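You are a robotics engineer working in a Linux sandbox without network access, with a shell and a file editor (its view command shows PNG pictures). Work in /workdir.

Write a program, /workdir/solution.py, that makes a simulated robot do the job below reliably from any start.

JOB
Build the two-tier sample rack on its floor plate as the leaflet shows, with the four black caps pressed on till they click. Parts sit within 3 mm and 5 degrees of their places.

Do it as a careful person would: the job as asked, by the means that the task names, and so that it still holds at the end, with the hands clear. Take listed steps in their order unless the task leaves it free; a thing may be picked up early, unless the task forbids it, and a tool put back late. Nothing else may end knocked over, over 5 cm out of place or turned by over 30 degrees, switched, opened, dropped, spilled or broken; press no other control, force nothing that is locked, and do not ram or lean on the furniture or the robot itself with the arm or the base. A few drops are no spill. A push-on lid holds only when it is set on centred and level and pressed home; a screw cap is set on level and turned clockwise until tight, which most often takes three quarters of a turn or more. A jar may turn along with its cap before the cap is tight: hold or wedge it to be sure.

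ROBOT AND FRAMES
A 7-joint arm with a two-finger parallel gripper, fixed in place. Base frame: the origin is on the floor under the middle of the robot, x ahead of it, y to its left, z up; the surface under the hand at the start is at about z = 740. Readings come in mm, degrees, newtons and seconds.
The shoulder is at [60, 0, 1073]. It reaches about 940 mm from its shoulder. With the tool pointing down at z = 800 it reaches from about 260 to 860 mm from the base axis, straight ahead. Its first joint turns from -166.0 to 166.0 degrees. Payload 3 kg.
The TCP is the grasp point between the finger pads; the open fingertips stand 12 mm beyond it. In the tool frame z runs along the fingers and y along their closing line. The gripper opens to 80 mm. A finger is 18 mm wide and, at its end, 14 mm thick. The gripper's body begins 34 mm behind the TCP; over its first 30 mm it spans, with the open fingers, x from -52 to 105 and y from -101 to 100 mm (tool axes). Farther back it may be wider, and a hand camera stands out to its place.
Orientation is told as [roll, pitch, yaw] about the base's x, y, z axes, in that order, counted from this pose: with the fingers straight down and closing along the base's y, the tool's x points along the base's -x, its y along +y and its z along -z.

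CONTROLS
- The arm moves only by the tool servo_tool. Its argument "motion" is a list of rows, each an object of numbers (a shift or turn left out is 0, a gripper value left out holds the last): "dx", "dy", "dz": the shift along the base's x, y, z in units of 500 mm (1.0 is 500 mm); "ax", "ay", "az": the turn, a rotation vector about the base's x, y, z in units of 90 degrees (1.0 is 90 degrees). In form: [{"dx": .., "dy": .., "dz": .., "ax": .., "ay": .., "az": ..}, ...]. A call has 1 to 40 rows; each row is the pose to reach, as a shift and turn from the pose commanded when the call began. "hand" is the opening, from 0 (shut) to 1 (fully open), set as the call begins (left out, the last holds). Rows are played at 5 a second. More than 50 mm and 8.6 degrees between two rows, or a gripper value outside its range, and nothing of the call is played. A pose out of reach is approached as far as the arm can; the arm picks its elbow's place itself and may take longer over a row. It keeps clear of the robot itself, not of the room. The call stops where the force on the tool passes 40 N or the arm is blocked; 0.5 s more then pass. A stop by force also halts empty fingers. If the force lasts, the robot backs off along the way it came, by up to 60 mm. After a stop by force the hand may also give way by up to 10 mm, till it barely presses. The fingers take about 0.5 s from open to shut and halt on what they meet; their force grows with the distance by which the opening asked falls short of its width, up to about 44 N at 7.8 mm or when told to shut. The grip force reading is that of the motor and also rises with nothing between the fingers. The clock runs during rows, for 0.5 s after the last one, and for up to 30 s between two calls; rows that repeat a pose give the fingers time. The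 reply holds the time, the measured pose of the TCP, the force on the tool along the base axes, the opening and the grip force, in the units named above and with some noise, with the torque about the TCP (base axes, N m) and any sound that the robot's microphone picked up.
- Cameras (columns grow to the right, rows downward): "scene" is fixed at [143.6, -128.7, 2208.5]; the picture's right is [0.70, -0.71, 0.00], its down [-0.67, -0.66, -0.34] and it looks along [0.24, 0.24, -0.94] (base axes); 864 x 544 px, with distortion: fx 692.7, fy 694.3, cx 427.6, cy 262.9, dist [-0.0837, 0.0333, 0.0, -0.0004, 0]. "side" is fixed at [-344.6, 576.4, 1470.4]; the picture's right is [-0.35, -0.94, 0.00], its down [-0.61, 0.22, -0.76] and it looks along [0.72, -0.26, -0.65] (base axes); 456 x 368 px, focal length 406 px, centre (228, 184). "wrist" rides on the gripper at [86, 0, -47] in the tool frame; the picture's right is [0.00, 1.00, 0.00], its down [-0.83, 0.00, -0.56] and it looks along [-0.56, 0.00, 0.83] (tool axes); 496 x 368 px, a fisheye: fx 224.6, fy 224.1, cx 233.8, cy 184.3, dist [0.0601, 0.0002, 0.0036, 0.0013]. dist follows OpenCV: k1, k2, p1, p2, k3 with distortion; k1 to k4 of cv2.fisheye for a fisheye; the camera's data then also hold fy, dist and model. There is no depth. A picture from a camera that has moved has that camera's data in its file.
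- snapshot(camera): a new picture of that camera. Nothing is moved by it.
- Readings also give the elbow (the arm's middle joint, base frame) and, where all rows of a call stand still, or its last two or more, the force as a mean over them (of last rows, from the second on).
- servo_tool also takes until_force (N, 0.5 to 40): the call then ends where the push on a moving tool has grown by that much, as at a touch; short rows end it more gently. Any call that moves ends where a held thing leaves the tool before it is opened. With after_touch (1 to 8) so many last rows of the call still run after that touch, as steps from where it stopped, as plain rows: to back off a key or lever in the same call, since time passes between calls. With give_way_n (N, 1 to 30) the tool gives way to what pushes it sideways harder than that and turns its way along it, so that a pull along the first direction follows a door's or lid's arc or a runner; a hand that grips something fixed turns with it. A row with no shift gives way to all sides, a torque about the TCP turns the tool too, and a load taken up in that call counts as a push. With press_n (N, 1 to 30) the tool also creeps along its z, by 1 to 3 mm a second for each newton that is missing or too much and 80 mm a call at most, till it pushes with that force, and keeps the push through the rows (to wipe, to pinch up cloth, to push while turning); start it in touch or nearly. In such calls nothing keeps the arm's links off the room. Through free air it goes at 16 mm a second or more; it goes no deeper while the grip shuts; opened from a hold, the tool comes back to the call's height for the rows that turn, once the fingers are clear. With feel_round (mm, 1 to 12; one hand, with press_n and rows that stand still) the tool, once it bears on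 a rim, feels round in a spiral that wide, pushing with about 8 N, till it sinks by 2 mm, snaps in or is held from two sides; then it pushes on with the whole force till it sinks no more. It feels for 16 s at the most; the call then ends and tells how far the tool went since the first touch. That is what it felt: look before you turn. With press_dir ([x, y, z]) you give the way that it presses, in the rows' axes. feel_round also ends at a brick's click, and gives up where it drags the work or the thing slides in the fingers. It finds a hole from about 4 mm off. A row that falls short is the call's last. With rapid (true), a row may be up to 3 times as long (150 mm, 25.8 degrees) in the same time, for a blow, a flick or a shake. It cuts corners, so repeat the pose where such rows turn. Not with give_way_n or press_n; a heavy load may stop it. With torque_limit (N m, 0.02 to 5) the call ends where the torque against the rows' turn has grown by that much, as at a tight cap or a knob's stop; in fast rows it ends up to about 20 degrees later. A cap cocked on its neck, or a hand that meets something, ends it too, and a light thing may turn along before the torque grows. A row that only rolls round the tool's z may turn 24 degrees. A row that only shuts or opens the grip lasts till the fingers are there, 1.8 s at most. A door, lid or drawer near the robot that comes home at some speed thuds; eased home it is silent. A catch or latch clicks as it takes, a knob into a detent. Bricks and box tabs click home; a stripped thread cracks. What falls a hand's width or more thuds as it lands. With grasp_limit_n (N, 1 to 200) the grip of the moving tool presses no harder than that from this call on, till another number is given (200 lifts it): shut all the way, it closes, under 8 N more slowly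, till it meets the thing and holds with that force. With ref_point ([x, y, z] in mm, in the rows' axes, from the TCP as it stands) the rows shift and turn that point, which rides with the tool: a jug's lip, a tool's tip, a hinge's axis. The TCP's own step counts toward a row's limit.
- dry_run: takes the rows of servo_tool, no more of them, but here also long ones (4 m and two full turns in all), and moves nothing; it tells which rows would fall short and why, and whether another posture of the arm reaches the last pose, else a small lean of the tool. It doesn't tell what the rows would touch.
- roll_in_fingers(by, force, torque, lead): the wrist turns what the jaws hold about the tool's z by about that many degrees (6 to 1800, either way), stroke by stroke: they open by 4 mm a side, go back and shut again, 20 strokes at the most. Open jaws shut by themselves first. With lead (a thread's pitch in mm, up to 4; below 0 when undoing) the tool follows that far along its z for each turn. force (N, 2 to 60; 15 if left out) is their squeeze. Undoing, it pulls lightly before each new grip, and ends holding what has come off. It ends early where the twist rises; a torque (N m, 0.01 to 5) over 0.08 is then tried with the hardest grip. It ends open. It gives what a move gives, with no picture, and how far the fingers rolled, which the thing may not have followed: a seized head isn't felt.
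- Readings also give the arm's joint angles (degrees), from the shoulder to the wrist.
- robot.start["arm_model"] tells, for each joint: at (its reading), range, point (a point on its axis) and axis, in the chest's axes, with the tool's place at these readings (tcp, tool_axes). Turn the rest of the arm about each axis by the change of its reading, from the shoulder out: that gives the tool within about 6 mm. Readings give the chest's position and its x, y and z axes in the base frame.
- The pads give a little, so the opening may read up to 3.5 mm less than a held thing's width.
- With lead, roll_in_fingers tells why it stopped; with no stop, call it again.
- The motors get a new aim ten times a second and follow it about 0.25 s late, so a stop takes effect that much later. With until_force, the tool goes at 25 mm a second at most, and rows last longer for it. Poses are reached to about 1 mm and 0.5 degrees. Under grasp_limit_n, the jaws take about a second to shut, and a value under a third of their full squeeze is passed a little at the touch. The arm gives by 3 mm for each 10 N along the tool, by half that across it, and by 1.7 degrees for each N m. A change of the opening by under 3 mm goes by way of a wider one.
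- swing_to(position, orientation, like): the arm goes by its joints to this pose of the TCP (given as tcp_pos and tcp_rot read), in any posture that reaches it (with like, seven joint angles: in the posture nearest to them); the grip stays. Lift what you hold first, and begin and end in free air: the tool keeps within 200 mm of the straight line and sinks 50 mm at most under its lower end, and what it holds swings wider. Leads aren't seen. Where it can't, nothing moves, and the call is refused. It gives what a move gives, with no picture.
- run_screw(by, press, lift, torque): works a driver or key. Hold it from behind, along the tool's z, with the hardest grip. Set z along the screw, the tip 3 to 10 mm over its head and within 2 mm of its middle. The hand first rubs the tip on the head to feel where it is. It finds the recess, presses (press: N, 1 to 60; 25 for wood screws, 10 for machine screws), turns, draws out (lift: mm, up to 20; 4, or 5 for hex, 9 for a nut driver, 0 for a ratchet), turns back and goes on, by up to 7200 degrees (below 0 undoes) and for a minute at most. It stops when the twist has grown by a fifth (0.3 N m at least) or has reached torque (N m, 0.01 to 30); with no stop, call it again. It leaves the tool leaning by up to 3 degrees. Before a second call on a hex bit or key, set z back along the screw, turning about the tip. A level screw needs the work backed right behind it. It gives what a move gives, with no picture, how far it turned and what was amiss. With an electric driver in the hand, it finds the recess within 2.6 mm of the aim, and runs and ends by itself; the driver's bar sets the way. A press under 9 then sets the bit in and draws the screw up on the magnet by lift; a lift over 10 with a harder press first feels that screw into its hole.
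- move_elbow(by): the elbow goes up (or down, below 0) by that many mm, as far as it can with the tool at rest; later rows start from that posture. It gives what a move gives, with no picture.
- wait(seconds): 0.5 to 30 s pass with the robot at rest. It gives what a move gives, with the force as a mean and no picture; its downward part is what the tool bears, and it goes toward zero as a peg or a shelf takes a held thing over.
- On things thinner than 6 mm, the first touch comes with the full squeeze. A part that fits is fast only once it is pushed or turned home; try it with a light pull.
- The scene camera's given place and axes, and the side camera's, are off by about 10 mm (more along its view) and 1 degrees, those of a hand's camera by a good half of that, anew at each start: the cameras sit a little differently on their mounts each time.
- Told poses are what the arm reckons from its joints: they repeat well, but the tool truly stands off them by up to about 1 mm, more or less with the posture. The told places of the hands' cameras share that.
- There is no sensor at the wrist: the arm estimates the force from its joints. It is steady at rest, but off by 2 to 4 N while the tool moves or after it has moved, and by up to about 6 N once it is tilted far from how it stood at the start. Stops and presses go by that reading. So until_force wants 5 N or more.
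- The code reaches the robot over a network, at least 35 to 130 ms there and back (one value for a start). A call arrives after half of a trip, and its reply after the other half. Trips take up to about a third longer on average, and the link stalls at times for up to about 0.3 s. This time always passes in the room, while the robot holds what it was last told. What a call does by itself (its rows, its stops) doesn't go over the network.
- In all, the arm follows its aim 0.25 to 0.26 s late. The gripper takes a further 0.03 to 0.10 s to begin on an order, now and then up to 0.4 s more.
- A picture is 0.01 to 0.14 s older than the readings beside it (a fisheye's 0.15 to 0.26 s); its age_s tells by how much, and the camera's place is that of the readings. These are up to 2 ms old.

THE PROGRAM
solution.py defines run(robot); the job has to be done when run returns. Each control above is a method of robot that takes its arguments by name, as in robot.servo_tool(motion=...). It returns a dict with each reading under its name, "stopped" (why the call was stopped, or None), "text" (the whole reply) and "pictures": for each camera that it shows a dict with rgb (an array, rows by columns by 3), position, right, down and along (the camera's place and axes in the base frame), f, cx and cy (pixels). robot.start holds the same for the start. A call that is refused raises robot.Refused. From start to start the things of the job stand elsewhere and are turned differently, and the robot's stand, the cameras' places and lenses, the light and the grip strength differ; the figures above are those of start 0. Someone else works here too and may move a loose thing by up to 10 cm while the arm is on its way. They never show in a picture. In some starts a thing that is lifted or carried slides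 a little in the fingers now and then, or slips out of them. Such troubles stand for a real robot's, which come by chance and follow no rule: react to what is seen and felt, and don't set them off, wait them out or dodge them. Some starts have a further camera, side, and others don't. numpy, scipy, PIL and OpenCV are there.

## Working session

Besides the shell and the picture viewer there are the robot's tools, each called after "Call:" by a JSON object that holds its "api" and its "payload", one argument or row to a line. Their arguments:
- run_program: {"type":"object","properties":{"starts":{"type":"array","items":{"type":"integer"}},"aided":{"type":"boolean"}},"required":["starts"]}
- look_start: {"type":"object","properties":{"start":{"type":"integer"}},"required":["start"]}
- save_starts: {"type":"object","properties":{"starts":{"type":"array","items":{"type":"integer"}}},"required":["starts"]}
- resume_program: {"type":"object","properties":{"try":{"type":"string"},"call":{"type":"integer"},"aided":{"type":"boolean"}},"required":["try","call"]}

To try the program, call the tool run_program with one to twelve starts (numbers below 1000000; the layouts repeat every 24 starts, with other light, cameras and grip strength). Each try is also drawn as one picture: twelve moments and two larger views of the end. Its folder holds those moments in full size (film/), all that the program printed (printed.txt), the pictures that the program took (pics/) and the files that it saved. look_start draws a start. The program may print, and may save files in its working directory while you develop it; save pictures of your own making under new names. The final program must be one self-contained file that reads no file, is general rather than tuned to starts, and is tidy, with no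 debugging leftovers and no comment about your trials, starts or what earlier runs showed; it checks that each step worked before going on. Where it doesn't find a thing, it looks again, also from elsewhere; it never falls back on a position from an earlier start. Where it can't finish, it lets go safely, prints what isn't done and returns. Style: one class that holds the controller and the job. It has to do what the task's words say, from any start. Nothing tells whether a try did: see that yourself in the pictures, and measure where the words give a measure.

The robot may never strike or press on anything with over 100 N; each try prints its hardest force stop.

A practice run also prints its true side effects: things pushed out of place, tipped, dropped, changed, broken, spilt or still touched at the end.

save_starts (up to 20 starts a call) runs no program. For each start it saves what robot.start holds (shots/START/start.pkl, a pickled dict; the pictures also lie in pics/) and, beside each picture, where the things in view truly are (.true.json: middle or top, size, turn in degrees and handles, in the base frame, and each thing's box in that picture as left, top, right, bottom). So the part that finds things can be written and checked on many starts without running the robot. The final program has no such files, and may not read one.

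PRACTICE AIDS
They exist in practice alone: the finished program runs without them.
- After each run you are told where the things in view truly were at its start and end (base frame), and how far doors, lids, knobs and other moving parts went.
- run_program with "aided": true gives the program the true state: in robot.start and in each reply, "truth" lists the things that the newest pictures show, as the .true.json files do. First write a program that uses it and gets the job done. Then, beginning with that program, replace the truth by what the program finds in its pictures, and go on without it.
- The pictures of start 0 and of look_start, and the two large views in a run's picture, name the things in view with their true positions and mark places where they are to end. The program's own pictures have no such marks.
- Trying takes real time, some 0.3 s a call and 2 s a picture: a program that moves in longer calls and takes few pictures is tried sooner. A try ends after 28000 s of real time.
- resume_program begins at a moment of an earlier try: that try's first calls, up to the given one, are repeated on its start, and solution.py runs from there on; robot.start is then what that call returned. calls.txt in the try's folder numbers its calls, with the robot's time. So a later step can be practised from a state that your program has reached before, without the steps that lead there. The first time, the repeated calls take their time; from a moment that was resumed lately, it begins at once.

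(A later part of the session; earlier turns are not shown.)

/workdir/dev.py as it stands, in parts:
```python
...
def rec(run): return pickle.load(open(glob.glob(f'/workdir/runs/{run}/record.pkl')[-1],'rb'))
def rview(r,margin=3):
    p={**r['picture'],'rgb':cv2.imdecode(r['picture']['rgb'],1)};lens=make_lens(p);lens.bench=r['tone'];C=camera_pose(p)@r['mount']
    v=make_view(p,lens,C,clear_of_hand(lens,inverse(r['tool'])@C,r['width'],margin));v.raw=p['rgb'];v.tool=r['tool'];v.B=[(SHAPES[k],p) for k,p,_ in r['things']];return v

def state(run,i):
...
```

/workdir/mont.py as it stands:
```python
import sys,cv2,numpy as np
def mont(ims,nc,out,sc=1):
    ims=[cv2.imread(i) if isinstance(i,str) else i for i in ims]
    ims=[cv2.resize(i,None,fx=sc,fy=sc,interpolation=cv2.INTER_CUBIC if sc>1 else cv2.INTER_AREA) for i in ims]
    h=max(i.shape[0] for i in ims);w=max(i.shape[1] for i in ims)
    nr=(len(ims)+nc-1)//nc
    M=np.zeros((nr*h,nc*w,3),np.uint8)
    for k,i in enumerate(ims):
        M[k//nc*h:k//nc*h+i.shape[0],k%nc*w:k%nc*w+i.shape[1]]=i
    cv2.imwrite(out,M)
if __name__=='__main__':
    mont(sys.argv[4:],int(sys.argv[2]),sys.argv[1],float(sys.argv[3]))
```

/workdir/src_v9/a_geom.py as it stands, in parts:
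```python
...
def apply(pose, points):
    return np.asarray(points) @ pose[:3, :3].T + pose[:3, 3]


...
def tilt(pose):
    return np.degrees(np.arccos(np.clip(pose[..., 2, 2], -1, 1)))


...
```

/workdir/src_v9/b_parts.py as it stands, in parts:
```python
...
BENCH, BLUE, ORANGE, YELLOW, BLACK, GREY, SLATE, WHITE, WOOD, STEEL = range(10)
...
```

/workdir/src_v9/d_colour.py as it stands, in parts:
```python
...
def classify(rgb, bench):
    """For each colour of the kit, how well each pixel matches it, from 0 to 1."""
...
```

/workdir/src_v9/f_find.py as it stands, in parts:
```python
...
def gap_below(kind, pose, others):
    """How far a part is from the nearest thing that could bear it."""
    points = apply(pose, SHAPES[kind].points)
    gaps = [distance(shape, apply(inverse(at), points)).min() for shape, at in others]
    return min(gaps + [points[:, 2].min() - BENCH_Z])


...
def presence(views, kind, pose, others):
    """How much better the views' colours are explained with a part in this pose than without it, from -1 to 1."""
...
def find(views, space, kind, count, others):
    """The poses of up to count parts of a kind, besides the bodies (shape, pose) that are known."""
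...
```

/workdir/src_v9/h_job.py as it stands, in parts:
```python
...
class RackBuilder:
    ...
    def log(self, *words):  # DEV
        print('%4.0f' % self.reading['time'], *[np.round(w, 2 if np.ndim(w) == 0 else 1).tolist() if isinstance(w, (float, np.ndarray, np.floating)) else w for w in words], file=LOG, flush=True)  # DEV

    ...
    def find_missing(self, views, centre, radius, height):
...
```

```bash
cd /workdir && cat > t53.py <<'E'
from dev import *
import dev
run='041_start1025';R=rec(run);old=settle
def st(views,kind,guess,others,askew):
    p,q=old(views,kind,guess,others,askew)
    if askew: print('   ',apply(guess,(0,0,8)).round(),round(tilt(guess)),'->',apply(p,(0,0,8)).round(),round(tilt(p)),round(q,2),round(gap_below(kind,p,others),1),round(presence(views,kind,p,others),2))
    return p,q
dev.settle=st
for a,d in ((87,0.7),):
    b=state(run,a);V=[rview(r,5) for r in R[a:a+5]];find.log.clear()
    for v in V: v.colours[GREY]=classify(v.rgb*np.exp(d),v.lens.bench)[GREY]
    b.find_missing(V,np.array([540,-200,800.]),300,280);print(d,find.log)
    print('small');b.find_missing(V,b.plate.pose[:3,3],160,280);print(d,find.log)
E
python3 t53.py
```

```text
    [ 518. -237.  771.] 90 -> [ 515. -242.  773.] 92 0.27 -7.6 0.42
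    [ 520. -227.  771.] 90 -> [ 512. -234.  765.] 93 0.25 -8.4 0.23
    [ 701. -461.  753.] 90 -> [ 700. -457.  749.] 92 0.73 -13.3 -0.02
    [ 558. -164.  801.] 90 -> [ 558. -164.  801.] 90 0.84 4.0 -0.23
    [ 516. -241.  812.] 90 -> [ 518. -242.  812.] 86 0.24 -0.7 0.63
    [ 701. -461.  753.] 90 -> [ 700. -456.  743.] 85 0.85 -11.2 -0.1
    [ 554. -164.  801.] 90 -> [ 555. -164.  802.] 90 0.83 3.9 -0.21
    [ 517. -240.  812.] 90 -> [ 520. -238.  810.] 81 0.34 -1.2 0.65
    [ 753. -266.  779.] 90 -> [ 752. -266.  780.] 90 0.34 -1.0 0.1
    [ 753. -266.  779.] 90 -> [ 753. -266.  778.] 90 0.32 -3.5 0.08
    [ 518. -241.  783.] 139 -> [ 516. -241.  799.] 128 0.35 -7.7 0.55
    [ 516. -237.  784.] 140 -> [ 520. -236.  790.] 137 0.41 -7.1 0.49
    [ 548. -159.  806.] 0 -> [ 547. -163.  816.] 7 0.32 -5.8 -0.12
    [ 542. -163.  841.] 90 -> [ 541. -165.  836.] 89 0.19 -6.4 -0.06
    [ 522. -239.  768.] 20 -> [ 522. -242.  779.] 38 0.29 -6.0 0.36
    [ 520. -237.  764.] 20 -> [ 514. -245.  765.] 19 0.28 -5.1 0.29
    [ 518. -159.  795.] 90 -> [ 525. -160.  796.] 89 0.23 1.8 -0.5
    [ 564. -161.  806.] 0 -> [ 567. -162.  815.] 2 0.4 -2.7 -0.14
    [ 559. -160.  806.] 180 -> [ 553. -161.  815.] 180 0.39 0.0 -0.07
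    [ 554. -164.  845.] 90 -> [ 558. -163.  840.] 91 0.27 -6.6 -0.0
    [ 751. -264.  794.] 90 -> [ 747. -260.  794.] 90 0.18 -1.0 0.14
    [ 554. -164.  845.] 90 -> [ 556. -162.  842.] 90 0.24 -6.3 0.0
    [ 749. -264.  798.] 90 -> [ 750. -265.  795.] 91 0.27 -0.2 0.13
    [ 691. -447.  761.] 90 -> [ 691. -448.  757.] 88 0.47 -6.6 -0.06
    [ 678. -429.  762.] 90 -> [ 673. -426.  757.] 90 0.37 -8.5 -0.29
    [ 749. -276.  803.] 10 -> [ 747. -276.  803.] 9 0.2 4.1 0.09
    [ 752. -270.  800.] 20 -> [ 755. -273.  798.] 22 0.21 -1.0 0.12
    [ 744. -260.  826.] 144 -> [ 744. -260.  826.] 144 0.0 -0.9 0.06
    [ 744. -271.  818.] 144 -> [ 744. -271.  818.] 144 0.0 -0.9 0.11
    [ 733. -264.  835.] 41 -> [ 733. -264.  835.] 41 0.0 0.4 0.01
    [ 731. -261.  829.] 90 -> [ 731. -261.  829.] 90 0.0 16.6 0.07
    [ 555. -168.  851.] 10 -> [ 553. -167.  843.] 15 0.23 -3.2 -0.08
    [ 733. -240.  832.] 40 -> [ 733. -240.  832.] 40 0.0 -0.9 0.06
    [ 548. -161.  850.] 0 -> [ 553. -161.  832.] 0 0.72 -0.6 0.0
    [ 472. -138.  749.] 90 -> [ 467. -143.  738.] 84 0.7 -16.9 -0.34
    [ 473. -144.  746.] 0 -> [ 471. -142.  742.] 6 0.3 -9.7 -0.17
    [ 734. -236.  827.] 90 -> [ 734. -236.  827.] 90 0.0 -1.9 0.1
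 836 missing {'bar': 1}
0.7 []
small
    [ 518. -228.  771.] 90 -> [ 512. -234.  764.] 92 0.26 -7.8 0.22
    [ 521. -239.  775.] 90 -> [ 520. -241.  786.] 103 0.38 -5.5 0.51
    [ 544. -161.  801.] 90 -> [ 542. -161.  801.] 90 0.6 4.6 -0.21
    [ 520. -242.  808.] 85 -> [ 521. -240.  806.] 84 0.37 -3.2 0.63
    [ 541. -161.  801.] 90 -> [ 540. -161.  801.] 90 0.3 4.6 -0.23
    [ 517. -243.  815.] 95 -> [ 519. -244.  811.] 90 0.26 -1.0 0.68
    [ 542. -164.  842.] 90 -> [ 541. -158.  842.] 92 0.17 -6.6 -0.0
    [ 550. -165.  842.] 90 -> [ 547. -161.  838.] 93 0.31 -5.8 0.0
    [ 520. -238.  792.] 140 -> [ 520. -236.  798.] 136 0.42 -8.7 0.54
    [ 550. -159.  806.] 0 -> [ 553. -164.  817.] 8 0.45 -5.8 -0.12
    [ 519. -234.  784.] 140 -> [ 520. -235.  791.] 137 0.41 -7.3 0.49
    [ 515. -244.  768.] 20 -> [ 513. -251.  789.] 28 0.32 -5.9 0.41
    [ 520. -240.  768.] 20 -> [ 520. -248.  781.] 32 0.27 -5.9 0.36
    [ 585. -164.  791.] 90 -> [ 584. -164.  802.] 86 0.17 -6.6 -0.22
    [ 584. -161.  795.] 90 -> [ 583. -164.  798.] 90 0.29 4.5 -0.44
    [ 562. -161.  806.] 0 -> [ 560. -163.  816.] 6 0.43 -4.7 -0.15
    [ 557. -161.  806.] 180 -> [ 553. -162.  815.] 179 0.39 -0.1 -0.07
    [ 540. -161.  806.] 180 -> [ 544. -162.  816.] 174 0.28 -5.7 -0.05
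    [ 510. -253.  754.] 170 -> [ 504. -250.  762.] 165 0.3 -4.0 0.19
    [ 550. -169.  854.] 90 -> [ 551. -167.  849.] 91 0.16 -6.6 -0.11
    [ 553. -175.  867.] 90 -> [ 551. -174.  863.] 89 0.1 -6.6 -0.2
    [ 475. -135.  749.] 90 -> [ 470. -134.  744.] 90 0.21 -13.4 -0.39
    [ 470. -131.  749.] 90 -> [ 468. -129.  737.] 81 0.51 -17.6 -0.03
    [ 537. -281.  749.] 90 -> [ 537. -279.  748.] 90 0.11 -6.0 -0.31
    [ 549. -277.  753.] 90 -> [ 546. -283.  755.] 89 0.14 -7.9 -0.26
    [ 529. -215.  791.] 90 -> [ 527. -221.  783.] 87 0.26 -4.0 0.35
    [ 471. -145.  746.] 0 -> [ 471. -143.  743.] 6 0.27 -9.1 -0.17
 836 missing {'bar': 1}
0.7 []
```

```bash
cd /workdir; ls; wc -l src/*.py; cat build.sh
```

```text
__pycache__
a.pkl
b.pkl
bars.pkl
build.sh
c.pkl
cal.pkl
chk.py
col.pkl
crop.py
crop2.py
dev.py
dims.py
dims2.py
dims3.py
e35.txt
e36.txt
ed.py
endp.py
ev.py
ev2.pkl
ev2.py
ev3.pkl
ev3.py
ev4.py
ev5.py
final_a.py
lf.py
lg.sh
ll.sh
mkres.py
mont.py
o.txt
o1.txt
o2.txt
p1.py
p2.py
p3.py
p4.py
pf.py
pics
prof.out
pv.py
runs
sc20.pkl
shots
show.py
solution.py
src
src_v1
src_v2
src_v3
src_v4
src_v5
src_v6
src_v7
src_v8
src_v9
start0
t1.py
t10.py
t11.py
t12.py
t13.py
t14.py
t15.py
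t16.py
t17.py
t18.py
t19.py
t2.py
t20.py
t21.py
t22.py
t23.py
t24.py
t25.py
t26.py
t27.py
t28.py
t29.py
t3.py
t30.py
t31.py
t32.py
t33.py
t34.py
t35.py
t36.py
t37.py
t38.py
t39.py
t4.py
t40.py
t41.py
t42.py
t43.py
t44.py
t45.py
t46.py
t47.py
t48.py
t49.py
t5.py
t5.sh
t50.py
t51.py
t52.py
t53.py
t6.py
t7.py
t8.py
t9.py
tr.py
v
x1.py
x10.py
x11.py
x12.py
x13.py
x14.py
x15.py
x16.py
x2.py
x3.py
x4.py
x5.py
x6.py
x7.py
x8.py
x9.py
xcap.py
xl.py
   172 src/a_geom.py
   133 src/b_parts.py
    63 src/c_view.py
    35 src/d_colour.py
   118 src/e_fit.py
   327 src/f_find.py
   388 src/g_plan.py
   908 src/h_job.py
    25 src/i_dev.py
  2169 total
#!/bin/bash
# build.sh -> dev build; build.sh final -> strips DEV lines
cd /workdir; cat src/*.py > solution.py
if [ "$1" = final ]; then python3 - <<'P'
import re
s=''.join(l for l in open('solution.py') if not l.rstrip().endswith('# DEV'))
s=s.replace('      RackBuilder(robot).build()','    RackBuilder(robot).build()')
s=re.sub(r'\n{4,}','\n\n\n',s);s=re.sub(r'\n\n\n(    \S)',r'\n\n\1',s).rstrip()+'\n'
open('solution.py','w').write(s)
P
fi
if [ "$1" = dev ]; then printf '%s\n' "$2" >> solution.py; fi
python3 -m py_compile solution.py && wc -l solution.py
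```

```bash
cd /workdir; cat src/h_job.py | head -420
```

```text
# ---------------------------------------------------------------- the job

def rack_places():
    """The leaflet's steps, part by part: the kind of the part and its pose on the plate."""
    places = [('bollard', shift(x, PIN_Y, PLATE_TOP)) for x in (-POST_X, POST_X)]
    for z in (PLATE_TOP, PLATE_TOP + TIER):
        places += [('frame', shift(-POST_X, RACK_Y, z)), ('frame', shift(POST_X, RACK_Y, z) @ turn(0, 0, 180))]
        places += [('beam', shift(0, RACK_Y + y, z + POCKET_FLOOR)) for y in (POST_Y, -POST_Y)]
        places += [('bar', shift(x, RACK_Y, z + POCKET_FLOOR + 4.5)) for x in (0, -SLOT_PITCH, SLOT_PITCH)]
    return places + [('cap', shift(x, RACK_Y + y, PLATE_TOP + 2 * TIER))
                     for x in (-POST_X, POST_X) for y in (-POST_Y, POST_Y)]


def suits(thing, number):
    """Whether a part is of the right sort for this place: the frames that latch a cap belong in the upper tier."""
    return thing.kind != 'frame' or thing.latches == (PLACES[number][1][2, 3] > TIER)


def on_rail(seat):
    """The pose of a cap that is turned as on this seat, but stands on the middle of the frame's top rail."""
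    return shift(*(0, 0, RAIL_TOP) - seat[:3, 3]) @ seat


PLACES = rack_places()
CAP_SEATS = [seat for y in (-POST_Y, POST_Y) for seat in like_poses('cap', shift(0, y, TIER))]
ROW_KEYS, STILL = ('dx', 'dy', 'dz', 'ax', 'ay', 'az'), [np.zeros(6)] * 3
# How far over its place a part hangs clear of the rack, and where it enters its guides.
CLEAR = {'bollard': 40, 'frame': 35, 'beam': 62, 'bar': 50, 'cap': 35}
ENTRY = {'bollard': 29, 'frame': 25, 'beam': 35, 'bar': 19, 'cap': 25}
# How far off its place a part may be seen, and how far over it it may be felt, and still be home.
SEEN_HOME, FELT_HOME = 4.5, 7.5
HOVER, CAP_PRESS = 80.0, 25.0
# The frames look alike, but only two have spigots that latch a cap. On those, a cap rests this far over home
# till it is pressed.
LATCH_HEIGHT = 1.3
# How many actions may pass without a further part being built in, and how many of them a setback counts for.
PATIENCE, SETBACK = 70, 5


class RackBuilder:
    """Drives the arm and builds the rack. An action that goes wrong raises RuntimeError and is made good."""

    def __init__(self, robot):
        self.robot, self.reading = robot, robot.start
        picture = robot.start['pictures']['wrist']
        self.lens, self.mount = make_lens(picture), np.eye(4)
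        self.camera = inverse(self.tool) @ camera_pose(picture)
        self.things, self.lost = [], [make_thing(kind, np.eye(4)) for kind in Counter(KIT).elements()]
        self.plate, self.holder, self.bench, self.clutter = None, None, None, None
        self.held, self.grasp, self.in_hand, self.grip_width = None, None, None, 0.0
        self.focus, self.tried, self.rounds, self.clicked, self.patience = None, [], 0, False, PATIENCE

    def log(self, *words):  # DEV
        print('%4.0f' % self.reading['time'], *[np.round(w, 2 if np.ndim(w) == 0 else 1).tolist() if isinstance(w, (float, np.ndarray, np.floating)) else w for w in words], file=LOG, flush=True)  # DEV

    # ------------------------------------------------------------ what is known

    def bodies(self, *without):
        return [(SHAPES[kind], pose) for thing in all_but(self.things, without) for kind, pose in members(thing)]

    def loose(self, *kinds):
        return [thing for thing in self.things if thing.kind in (kinds or KIT) and thing.place is None]

    def built(self):
        return [thing for thing in self.things if thing.place is not None]

    def open_places(self):
        filled = [(kind, inverse(self.plate.pose) @ pose) for thing in self.built() for kind, pose in members(thing)]
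        return [number for number, (wanted, place) in enumerate(PLACES)
                if not any(kind == wanted and pose_gap(kind, pose, place) < SEEN_HOME for kind, pose in filled)]

    def missing(self):
        return Counter(thing.kind for thing in self.lost)

    def add(self, kind, pose):
        """Takes note of a thing that is found. A part is the nearest of those that were lost."""
        thing = min((thing for thing in self.lost if thing.kind == kind),
                    key=lambda thing: pose_gap(kind, thing.pose, pose), default=make_thing(kind, pose))
        if pose_gap(kind, thing.pose, pose) > 30 and not thing.caps:
            thing.latches = None
        thing.pose, thing.place, thing.seen_closely = pose, None, False
        self.things, self.lost = self.things + [thing], all_but(self.lost, [thing])
        return thing

    def forget(self, *things):
        self.things, self.lost = all_but(self.things, things), self.lost + list(things)

    def join(self, frame, cap):
        """A cap that has clicked is part of its frame from now on."""
        frame.caps.append(inverse(frame.pose) @ cap.pose)
        frame.latches, self.things = True, all_but(self.things, [cap])

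    def unsorted_frames(self):
        """The loose frames of which it isn't known whether they latch a cap. Two of one sort tell the rest."""
        frames = [thing for thing in self.things if thing.kind == 'frame']
        for sort, frame in product((True, False), frames):
            if frame.latches is None and sum(other.latches is sort for other in frames) == 2:
                frame.latches = not sort
        return [frame for frame in self.loose('frame') if frame.latches is None]

    def rack_middle(self):
        return apply(self.plate.pose, (0, RACK_Y, 10 * len(self.built())))

    def rack_distance(self, thing):
        """How far a part's middle lies outside the rack's posts."""
        local = apply(inverse(self.plate.pose), middle_of(thing))
        return norm(np.maximum(abs(local[:2] - (0, RACK_Y)) - (POST_X, POST_Y), 0))

    # ------------------------------------------------------------ moving

    @property
    def tool(self):
        return tool_pose(self.reading)

    def note(self, reading):
        """Takes in the robot's reply, and checks that a held part is still there."""
        way = np.subtract(reading['tcp_pos'], self.reading['tcp_pos'])
        self.reading = reading
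        self.clicked |= 'snap' in reading['text'].partition('heard')[2]
        dev_reading(self)  # DEV
        if self.held:
            self.held.pose = self.tool @ self.in_hand
            if reading['width'] < self.grip_width - 5:
                lost, self.held = self.held, None
                self.forget(lost)
                self.focus, self.tried = (middle_of(lost) - unit(way) * min(norm(way), 110)) * (1, 1, 0), []
                raise RuntimeError(f'a {lost.kind} slipped out of the fingers')

    def servo(self, steps, **options):
        """Plays rows, each a shift and a turn from where the tool is."""
        rows = [dict(zip(ROW_KEYS, map(float, np.divide(step, (500, 500, 500, 90, 90, 90))))) for step in steps]
        self.note(self.robot.servo_tool(motion=rows, **options))

    def move(self, poses, stride=45, rest=2, **options):
        """Goes through these poses, or past those that are just out of reach. False where a touch stopped it."""
        shortfalls = 0
        while poses:
            start = self.tool
            poses = spaced(start, poses, stride)
            batch = list(takewhile(lambda pose: norm(turn_between(start, pose)) < 150, poses[:38]))
            batch += batch[-1:] * rest * (len(batch) == len(poses))
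            self.servo([np.r_[pose[:3, 3] - start[:3, 3], turn_between(start, pose)] for pose in batch], **options)
            if self.reading['stopped']:
                return False
            short_row = re.search(r'out of reach.*?row (\d+)', self.reading['text'])
            if short_row and not is_near(self.tool, batch[-1], 3, 2):
                batch, shortfalls = batch[:int(short_row[1])], shortfalls + 1
                if shortfalls > 6 or not is_near(self.tool, batch[-1], 25, 8):
                    self.tried += self.tried[-1:]
                    raise RuntimeError('a pose was out of reach')
            poses = poses[len(batch):]
        return True

    def set_hand(self, opening):
        self.servo(STILL, hand=float(opening / 80))

    def carried(self):
        """Points of the open hand and of what it holds, in the tool frame."""
        points = hand_shape(80).points[::3]
        return np.vstack([points, apply(self.in_hand, SHAPES[self.held.kind].points[::3])]) if self.held else points

    def raised(self, pose, way=UP):
        """The pose, moved this way till it is clear of everything, and brought within reach."""
        heights, carried = height_map(self.things, self.held), self.carried()
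        for _ in range(2):
            pose = shift(*way * lift_needed(heights, into_reach(pose), carried) / way[2]) @ pose
        return into_reach(shift(0, 0, lift_needed(heights, into_reach(pose), carried)) @ pose)

    def travel(self, goal, **options):
        dev_drop(self, route(self.tool, goal, height_map(self.things, self.held), self.carried()))  # DEV
        if not self.move(route(self.tool, goal, height_map(self.things, self.held), self.carried()), **options):
            self.focus = self.tool[:3, 3]
            raise RuntimeError('the hand was stopped on its way')

    def hover(self, pose, way=UP, **options):
        """Travels as near to a pose as is clear of everything."""
        self.travel(self.raised(pose, way), **options)
        self.right_elbow()

    def right_elbow(self):
        """The arm lets its elbow drift aside; this brings it back on top, in steps so small that the tool stays put.

        Close to the robot, it is set a little to that side on which the forearm keeps clear of the shoulder.
        """
        start, arm, cramped = self.reading, posture(self.tool), span(self.tool) < 235
        goal = joint_angles(self.tool) + cramped * np.array([-22, 0, 26, 0, 15, 0, -10])
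        aside = abs((start['elbow'] - SHOULDER) @ unit(np.cross(UP, arm.wrist)))
        if arm.bend > 15 and (aside > 30 or abs(start['joint angles'][2] - goal[2]) > (15 if cramped else 40)):
            with suppress(self.robot.Refused):
                for angles in np.linspace(start['joint angles'], goal, int(aside / 80) + 2)[1:]:
                    self.note(self.robot.swing_to(position=start['tcp_pos'], orientation=start['tcp_rot'],
                                                  like=angles.tolist()))
            self.log('swung', aside, 'to', (self.reading['elbow'] - SHOULDER) @ unit(np.cross(UP, arm.wrist)), self.reading['joint angles'], 'in', self.reading['time'] - start['time'])  # DEV

    # ------------------------------------------------------------ seeing

    def look(self, margin=5):
        shot = self.robot.snapshot(camera='wrist')
        picture = shot['pictures']['wrist']
        dev_picture(self, picture, shot)  # DEV
        clear = clear_of_hand(self.lens, self.camera @ self.mount, self.reading['width'], margin)
        return make_view(picture, self.lens, camera_pose(picture) @ self.mount, clear)

    def look_from(self, poses, margin=5):
        views = []
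        for pose in poses:
            self.hover(pose, unit(UP - 2 * (pose @ self.camera)[:3, 2]), hand=1.0)
            views.append(self.look(margin))
        return views

    def look_at(self, spot, stations, margin=5):
        """Pictures of a spot from these stations: each a side, a slope and a distance."""
        return self.look_from([viewpoint(self.camera, spot, *station) for station in stations], margin)

    def overview(self, spot, margin=5):
        """Pictures of the whole bench round this spot, from higher than anything on it."""
        bearing = heading(spot - SHOULDER) + 12 * self.next_round()
        inner = [from_polar(390, bearing + side, 1040, 0, 10) for side in (56, 28, 0, -28, -56)]
        outer = [from_polar(620, bearing + side, 1050, -10, 3, 70) for side in (-62, -36, -10, 16, 42)]
        return self.look_from(inner + outer, margin)

    def next_round(self):
        """0, 1 and -1 in turn, so that one round of pictures is not taken from where the last one was."""
        self.rounds += 1
        return self.rounds % 3 - 1

    def survey(self):
        """Finds the plate, checks the camera's mount against it, and then finds everything else."""
        lenses = [(picture, make_lens(picture)) for picture in self.robot.start['pictures'].values()]
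        views = [make_view(picture, lens, camera_pose(picture), lens.field) for picture, lens in lenses]
        rough = (self.plate.pose if self.plate else find_board(views, 'plate', (400, 0), 700))[:3, 3]
        self.things, self.mount = [], np.eye(4)
        views = self.overview(rough, 14)
        self.lens.bench = bench_tone([view.rgb for view in views])
        for view in views:
            view.colours = classify(view.rgb, self.lens.bench)
        self.plate = self.add('plate', find_board(views, 'plate', rough, 400))
        middle = self.plate.pose[:3, 3]
        leaflet = self.add('leaflet', find_board(views, 'leaflet', middle, 600))
        views += self.look_at(middle, [(90, 56, 290), (165, 75, 270), (80, 80, 235), (0, 50, 280), (0, 82, 230),
                                       (-85, 60, 290)], 14)
        self.mount, self.plate.pose = fit_mount(views, label_forward(views, self.plate.pose))
        self.log('mount', self.mount[:3, 3], turn_between(np.eye(4), self.mount), 'plate', self.plate.pose[:3, 3], heading(self.plate.pose[:3, 0]), 'q', fit(views, SHAPES['plate'], self.plate.pose, LEVEL, reaches=())[1])  # DEV
        if fit(views, SHAPES['plate'], self.plate.pose, LEVEL, reaches=())[1] < SURE['plate']:
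            raise RuntimeError('the floor plate was not found')
        self.holder = self.add('holder', find_board(views, 'holder', middle, 600))
        for thing in leaflet, self.holder:
            thing.pose = fit(views, SHAPES[thing.kind], thing.pose, LEVEL, self.bodies(thing), (10, 6, 4, 3, 2))[0]
        self.bench = find_bench(views, middle)
        self.find_missing(views, middle, 720, 148)
        self.clutter = find_clutter(views, self.bench, self.bodies())

    def find_missing(self, views, centre, radius, height):
        if self.missing():
            space = carve(views, centre, radius, height, self.bench)
            for thing in self.things:
                for member in members(thing):
                    clear_space(space, *member)
            for kind in filter(self.missing().get, KIT):
                for pose in find(views, space, kind, self.missing()[kind], self.bodies()):
                    self.add(kind, pose)
                    if self.clutter is not None or tilt(pose) > 15: self.log('found', kind, pose[:3, 3], tilt(pose), 'rack', self.rack_distance(self.things[-1]))  # DEV
        self.log('missing', dict(self.missing()))  # DEV

    def refit(self, views, thing):
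        """Updates a loose part's pose. False where the views don't show it lying about like that."""
        def fit_from(start):
            return fit(views, SHAPES[thing.kind], start, LEVEL if level else (4, 4, 1, 1, 1, 3), self.bodies(thing),
                       (12, 8, 5, 3, 2) if len(views) == 1 else (6, 4, 3, 2))

        level = len(views) == 1 or abs(thing.pose[2, :3]).max() > 0.99999
        pose, quality = fit_from(thing.pose)
        if thing.kind == 'beam' and thing.place is None and quality < 0.9:
            starts = [thing.pose @ shift(x) for x in range(-90, 91, 10)]
            pose, quality = max(map(fit_from, starts), key=lambda result: result[1])
        if thing.kind == 'bar' and thing.place is None and quality < 0.9:
            if fit_from(upside_down('bar', pose))[1] > quality + 0.05:
                self.log('FLIPPED', quality, tilt(pose))  # DEV
                return False
        if len(views) == 1 or quality < SURE[thing.kind]: self.log('refit', thing.kind, thing.place, pose[:3, 3], 'by', pose_gap(thing.kind, pose, thing.pose), 'q', quality)  # DEV
        if quality < 0.85 * SURE[thing.kind]:
            return False
        if thing.place is None:
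            thing.pose = pose
        return pose_gap(thing.kind, pose, thing.pose) < SEEN_HOME

    def refit_rack(self, views, guess=np.eye(4), reaches=(8, 4, 2)):
        """Updates the pose of the plate and of all that is built on it. False where the views don't show it."""
        rack = [self.plate] + self.built()
        bodies = [(SHAPES[kind], guess @ pose) for thing in rack for kind, pose in members(thing)]
        move, quality = fit_group(views, bodies, LEVEL, self.bodies(*rack), reaches, np.eye(3), bodies[0][1][:3, 3])
        self.log('rack by', apply(move @ guess, self.plate.pose[:3, 3]) - self.plate.pose[:3, 3], heading((move @ guess)[:3, 0]), 'q', quality)  # DEV
        if quality > SURE['plate']:
            for thing in rack:
                thing.pose = move @ guess @ thing.pose
        return quality > SURE['plate']

    def review(self, views, things, spot):
        """Checks these parts, and the rack if it is near, against views of a spot, and looks there for missing parts.

        A part of the rack counts as there while its colour is. Only a bar can be shifted short of falling out.
        """
        if norm(spot[:2] - self.plate.pose[:2, 3]) < 240 and not self.refit_rack(views):
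            rough = find_board(views, 'plate', self.plate.pose[:3, 3], 320)
            rough = rough @ turn(0, 0, 180 * (rough[:3, 0] @ self.plate.pose[:3, 0] < 0))
            self.refit_rack(views, rough @ inverse(self.plate.pose), (14, 10, 6, 4, 2))
        there = [thing for thing in things
                 if thing.place is not None and presence(views, thing.kind, thing.pose, self.bodies(thing)) > -0.1]
        fast = [thing for thing in there if thing.kind != 'bar' or is_covered('bar', thing.pose, self.bodies(thing))]
        unseen = [thing for thing in all_but(things, fast) if not self.refit(views, thing)]
        self.forget(*unseen)
        self.find_missing(views, spot, 300, 280)
        for thing in all_but(there, self.things):
            if not overlaps(thing.kind, thing.pose, self.bodies()):
                self.things, self.lost = self.things + [thing], all_but(self.lost, [thing])

    def look_around(self, spot):
        """Looks anew at all that lies round a spot."""
        def near(things):
            return [thing for thing in things if norm((middle_of(thing) - spot)[:2]) < 200]

        spot, turned = np.r_[spot[:2], np.clip(spot[2], BENCH_Z + 10, BENCH_Z + 140)], 22 * self.next_round()
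        stations = [(-85, 62, 280), (0, 80, 260), (0, 55, 280), (85, 62, 280), (165, 70, 270)]
        views = self.look_at(spot, [(side + turned, slope, reach) for side, slope, reach in stations])
        self.review(views, near(self.loose() + self.built()), spot)
        for thing in near(self.loose()):
            thing.seen_closely = True

    def search(self, spot):
        """Looks for the parts that are missing: round this spot, and then all over the bench."""
        if self.missing():
            self.look_around(spot)
        if self.missing():
            self.find_missing(self.overview(self.plate.pose[:3, 3]), self.plate.pose[:3, 3], 720, 148)

    def comb_bench(self, kind):
        """Looks closely at one patch of the bench after another till a part of this kind turns up."""
        middle = self.plate.pose[:3, 3]
        spots = apply(self.plate.pose, box(range(-520, 521, 260), range(-260, 261, 260), [0]))
        for spot in sorted(spots[inside_by(self.bench, spots) > 0], key=lambda spot: norm(spot - middle)):
            count = self.missing()[kind]
            self.look_around(spot)
            if self.missing()[kind] < count:
                return
        self.patience -= PATIENCE / 3
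        raise RuntimeError(f'no further {kind} is to be found')

    # ------------------------------------------------------------ handling

    def approach(self, thing, tool, opening):
        """Brings the hand over a part and looks that it still lies there. Gives the tool's pose at the part."""
        on_part, over = inverse(thing.pose) @ tool, into_reach(tool @ shift(0, 0, -HOVER), 190)
        trusted, thing.seen_closely = thing.seen_closely, False
        self.focus = middle_of(thing)
        self.tried.append(tool)
        self.hover(over, -tool[:3, 2], hand=float(opening / 80))
        if not is_near(self.tool, over, 25, 5) and not self.move([over], 5, until_force=10):
            raise RuntimeError(f'the hand met something over a {thing.kind}')
        views = [self.look()]
        if not (self.refit(views, thing) if thing.place is None else self.refit_rack(views)) and not trusted:
            raise RuntimeError(f'a {thing.kind} is not where it was')
        if hand_room(thing.pose @ on_part, opening, obstacles(self.bodies(thing))) < 0.5:
            raise RuntimeError(f'there is no room beside a {thing.kind}')
        return thing.pose @ on_part

    def pick(self, thing, plan):
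        self.log('PICK', thing.kind, 'tilt', tilt(thing.pose), polar(plan.tool), 'grasp', plan.grasp.pose[:3, 3], 'open', plan.opening, 'cost', plan.cost)  # DEV
        tool = self.approach(thing, plan.tool, plan.opening)
        way = [into_reach(tool @ shift(0, 0, -RUN_IN), 178, 717), tool @ shift(0, 0, -25), tool]
        if not self.move(way, 5, until_force=10) or not is_near(self.tool, tool, 3, 2):
            raise RuntimeError(f'the fingers did not get round a {thing.kind}')
        self.set_hand(0)
        self.log('width', self.reading['width'], 'off', apply(inverse(tool), self.tool[:3, 3]), self.reading['contact_force'])  # DEV
        if not -3.5 < self.reading['width'] - plan.grasp.width < 2:
            self.set_hand(plan.opening)
            self.forget(thing)
            raise RuntimeError(f'the fingers missed a {thing.kind}')
        self.held, self.grasp, self.grip_width = thing, plan.grasp, self.reading['width']
        self.in_hand = shift(*apply(inverse(self.tool), tool[:3, 3]) * (1, 0, 1)) @ inverse(plan.grasp.pose)
        self.tried.append(plan.end @ plan.grasp.pose)
        self.lift(thing)
        self.leave_edge()

    def lift(self, thing):
        """Lifts the part in the hand. A beam leaves the rack sideways, as its ends would catch under the caps."""
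        in_pockets = thing.kind == 'beam' and thing.place is not None
        thing.place, self.clicked = None, False
        if in_pockets:
            self.move([shift(0, 0, POCKET_PLAY) @ self.tool], 5)
            self.move([shift(*20 * unit((middle_of(thing) - self.rack_middle())[:2])) @ self.tool], 5)
        if not self.move([shift(0, 0, 25) @ self.tool], 8, 0):
            raise RuntimeError(f'a {thing.kind} is caught')

    def leave_edge(self):
        """Brings a part that was lifted near the bench's edge in over the bench, as far as there is room."""
        def gain(pull):
            before, after = np.minimum(inside_by(self.bench, middle_of(self.held) + [0 * pull, pull]), 130)
            return after - before - norm(pull[:2]) / 4

        def has_room(pull):
            steps = np.array([shift(*pull * share) for share in np.linspace(0.1, 1, 10)])
            return (strain(steps[-1] @ self.tool) < np.inf
                    and room(SHAPES[self.held.kind], steps @ self.held.pose, around) > 8
                    and all(hand_room(tool, self.grip_width, around) > 8 for tool in steps[1::2] @ self.tool))

        around = obstacles(self.bodies(self.held))
        around.points = np.vstack([around.points] + [self.clutter + height * UP for height in (15, 30, 45)])
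        pulls = [apply(turn(0, 0, way), (length, 0, 30)) for way in range(0, 360, 30) for length in (40, 80, 120)]
        pull = next(filter(has_room, sorted((pull for pull in pulls if gain(pull) > 20), key=gain, reverse=True)), None)
        self.log('edge', inside_by(self.bench, middle_of(self.held)), pull is not None and (pull.round().tolist(), round(gain(pull))))  # DEV
        if pull is not None and not self.move([shift(*pull) @ self.tool], 25, 0):
            raise RuntimeError('the hand was stopped on its way')

    def holding_at(self, pose, height=0.0):
        """The tool pose that holds the part this high over a pose."""
        return shift(0, 0, height) @ pose @ inverse(self.in_hand)

    def easiest(self, base, places):
        """Those places, given on this base, to which the arm can bring the held part; the easiest first."""
        tools = np.array([self.holding_at(base @ place) for place in places])
```

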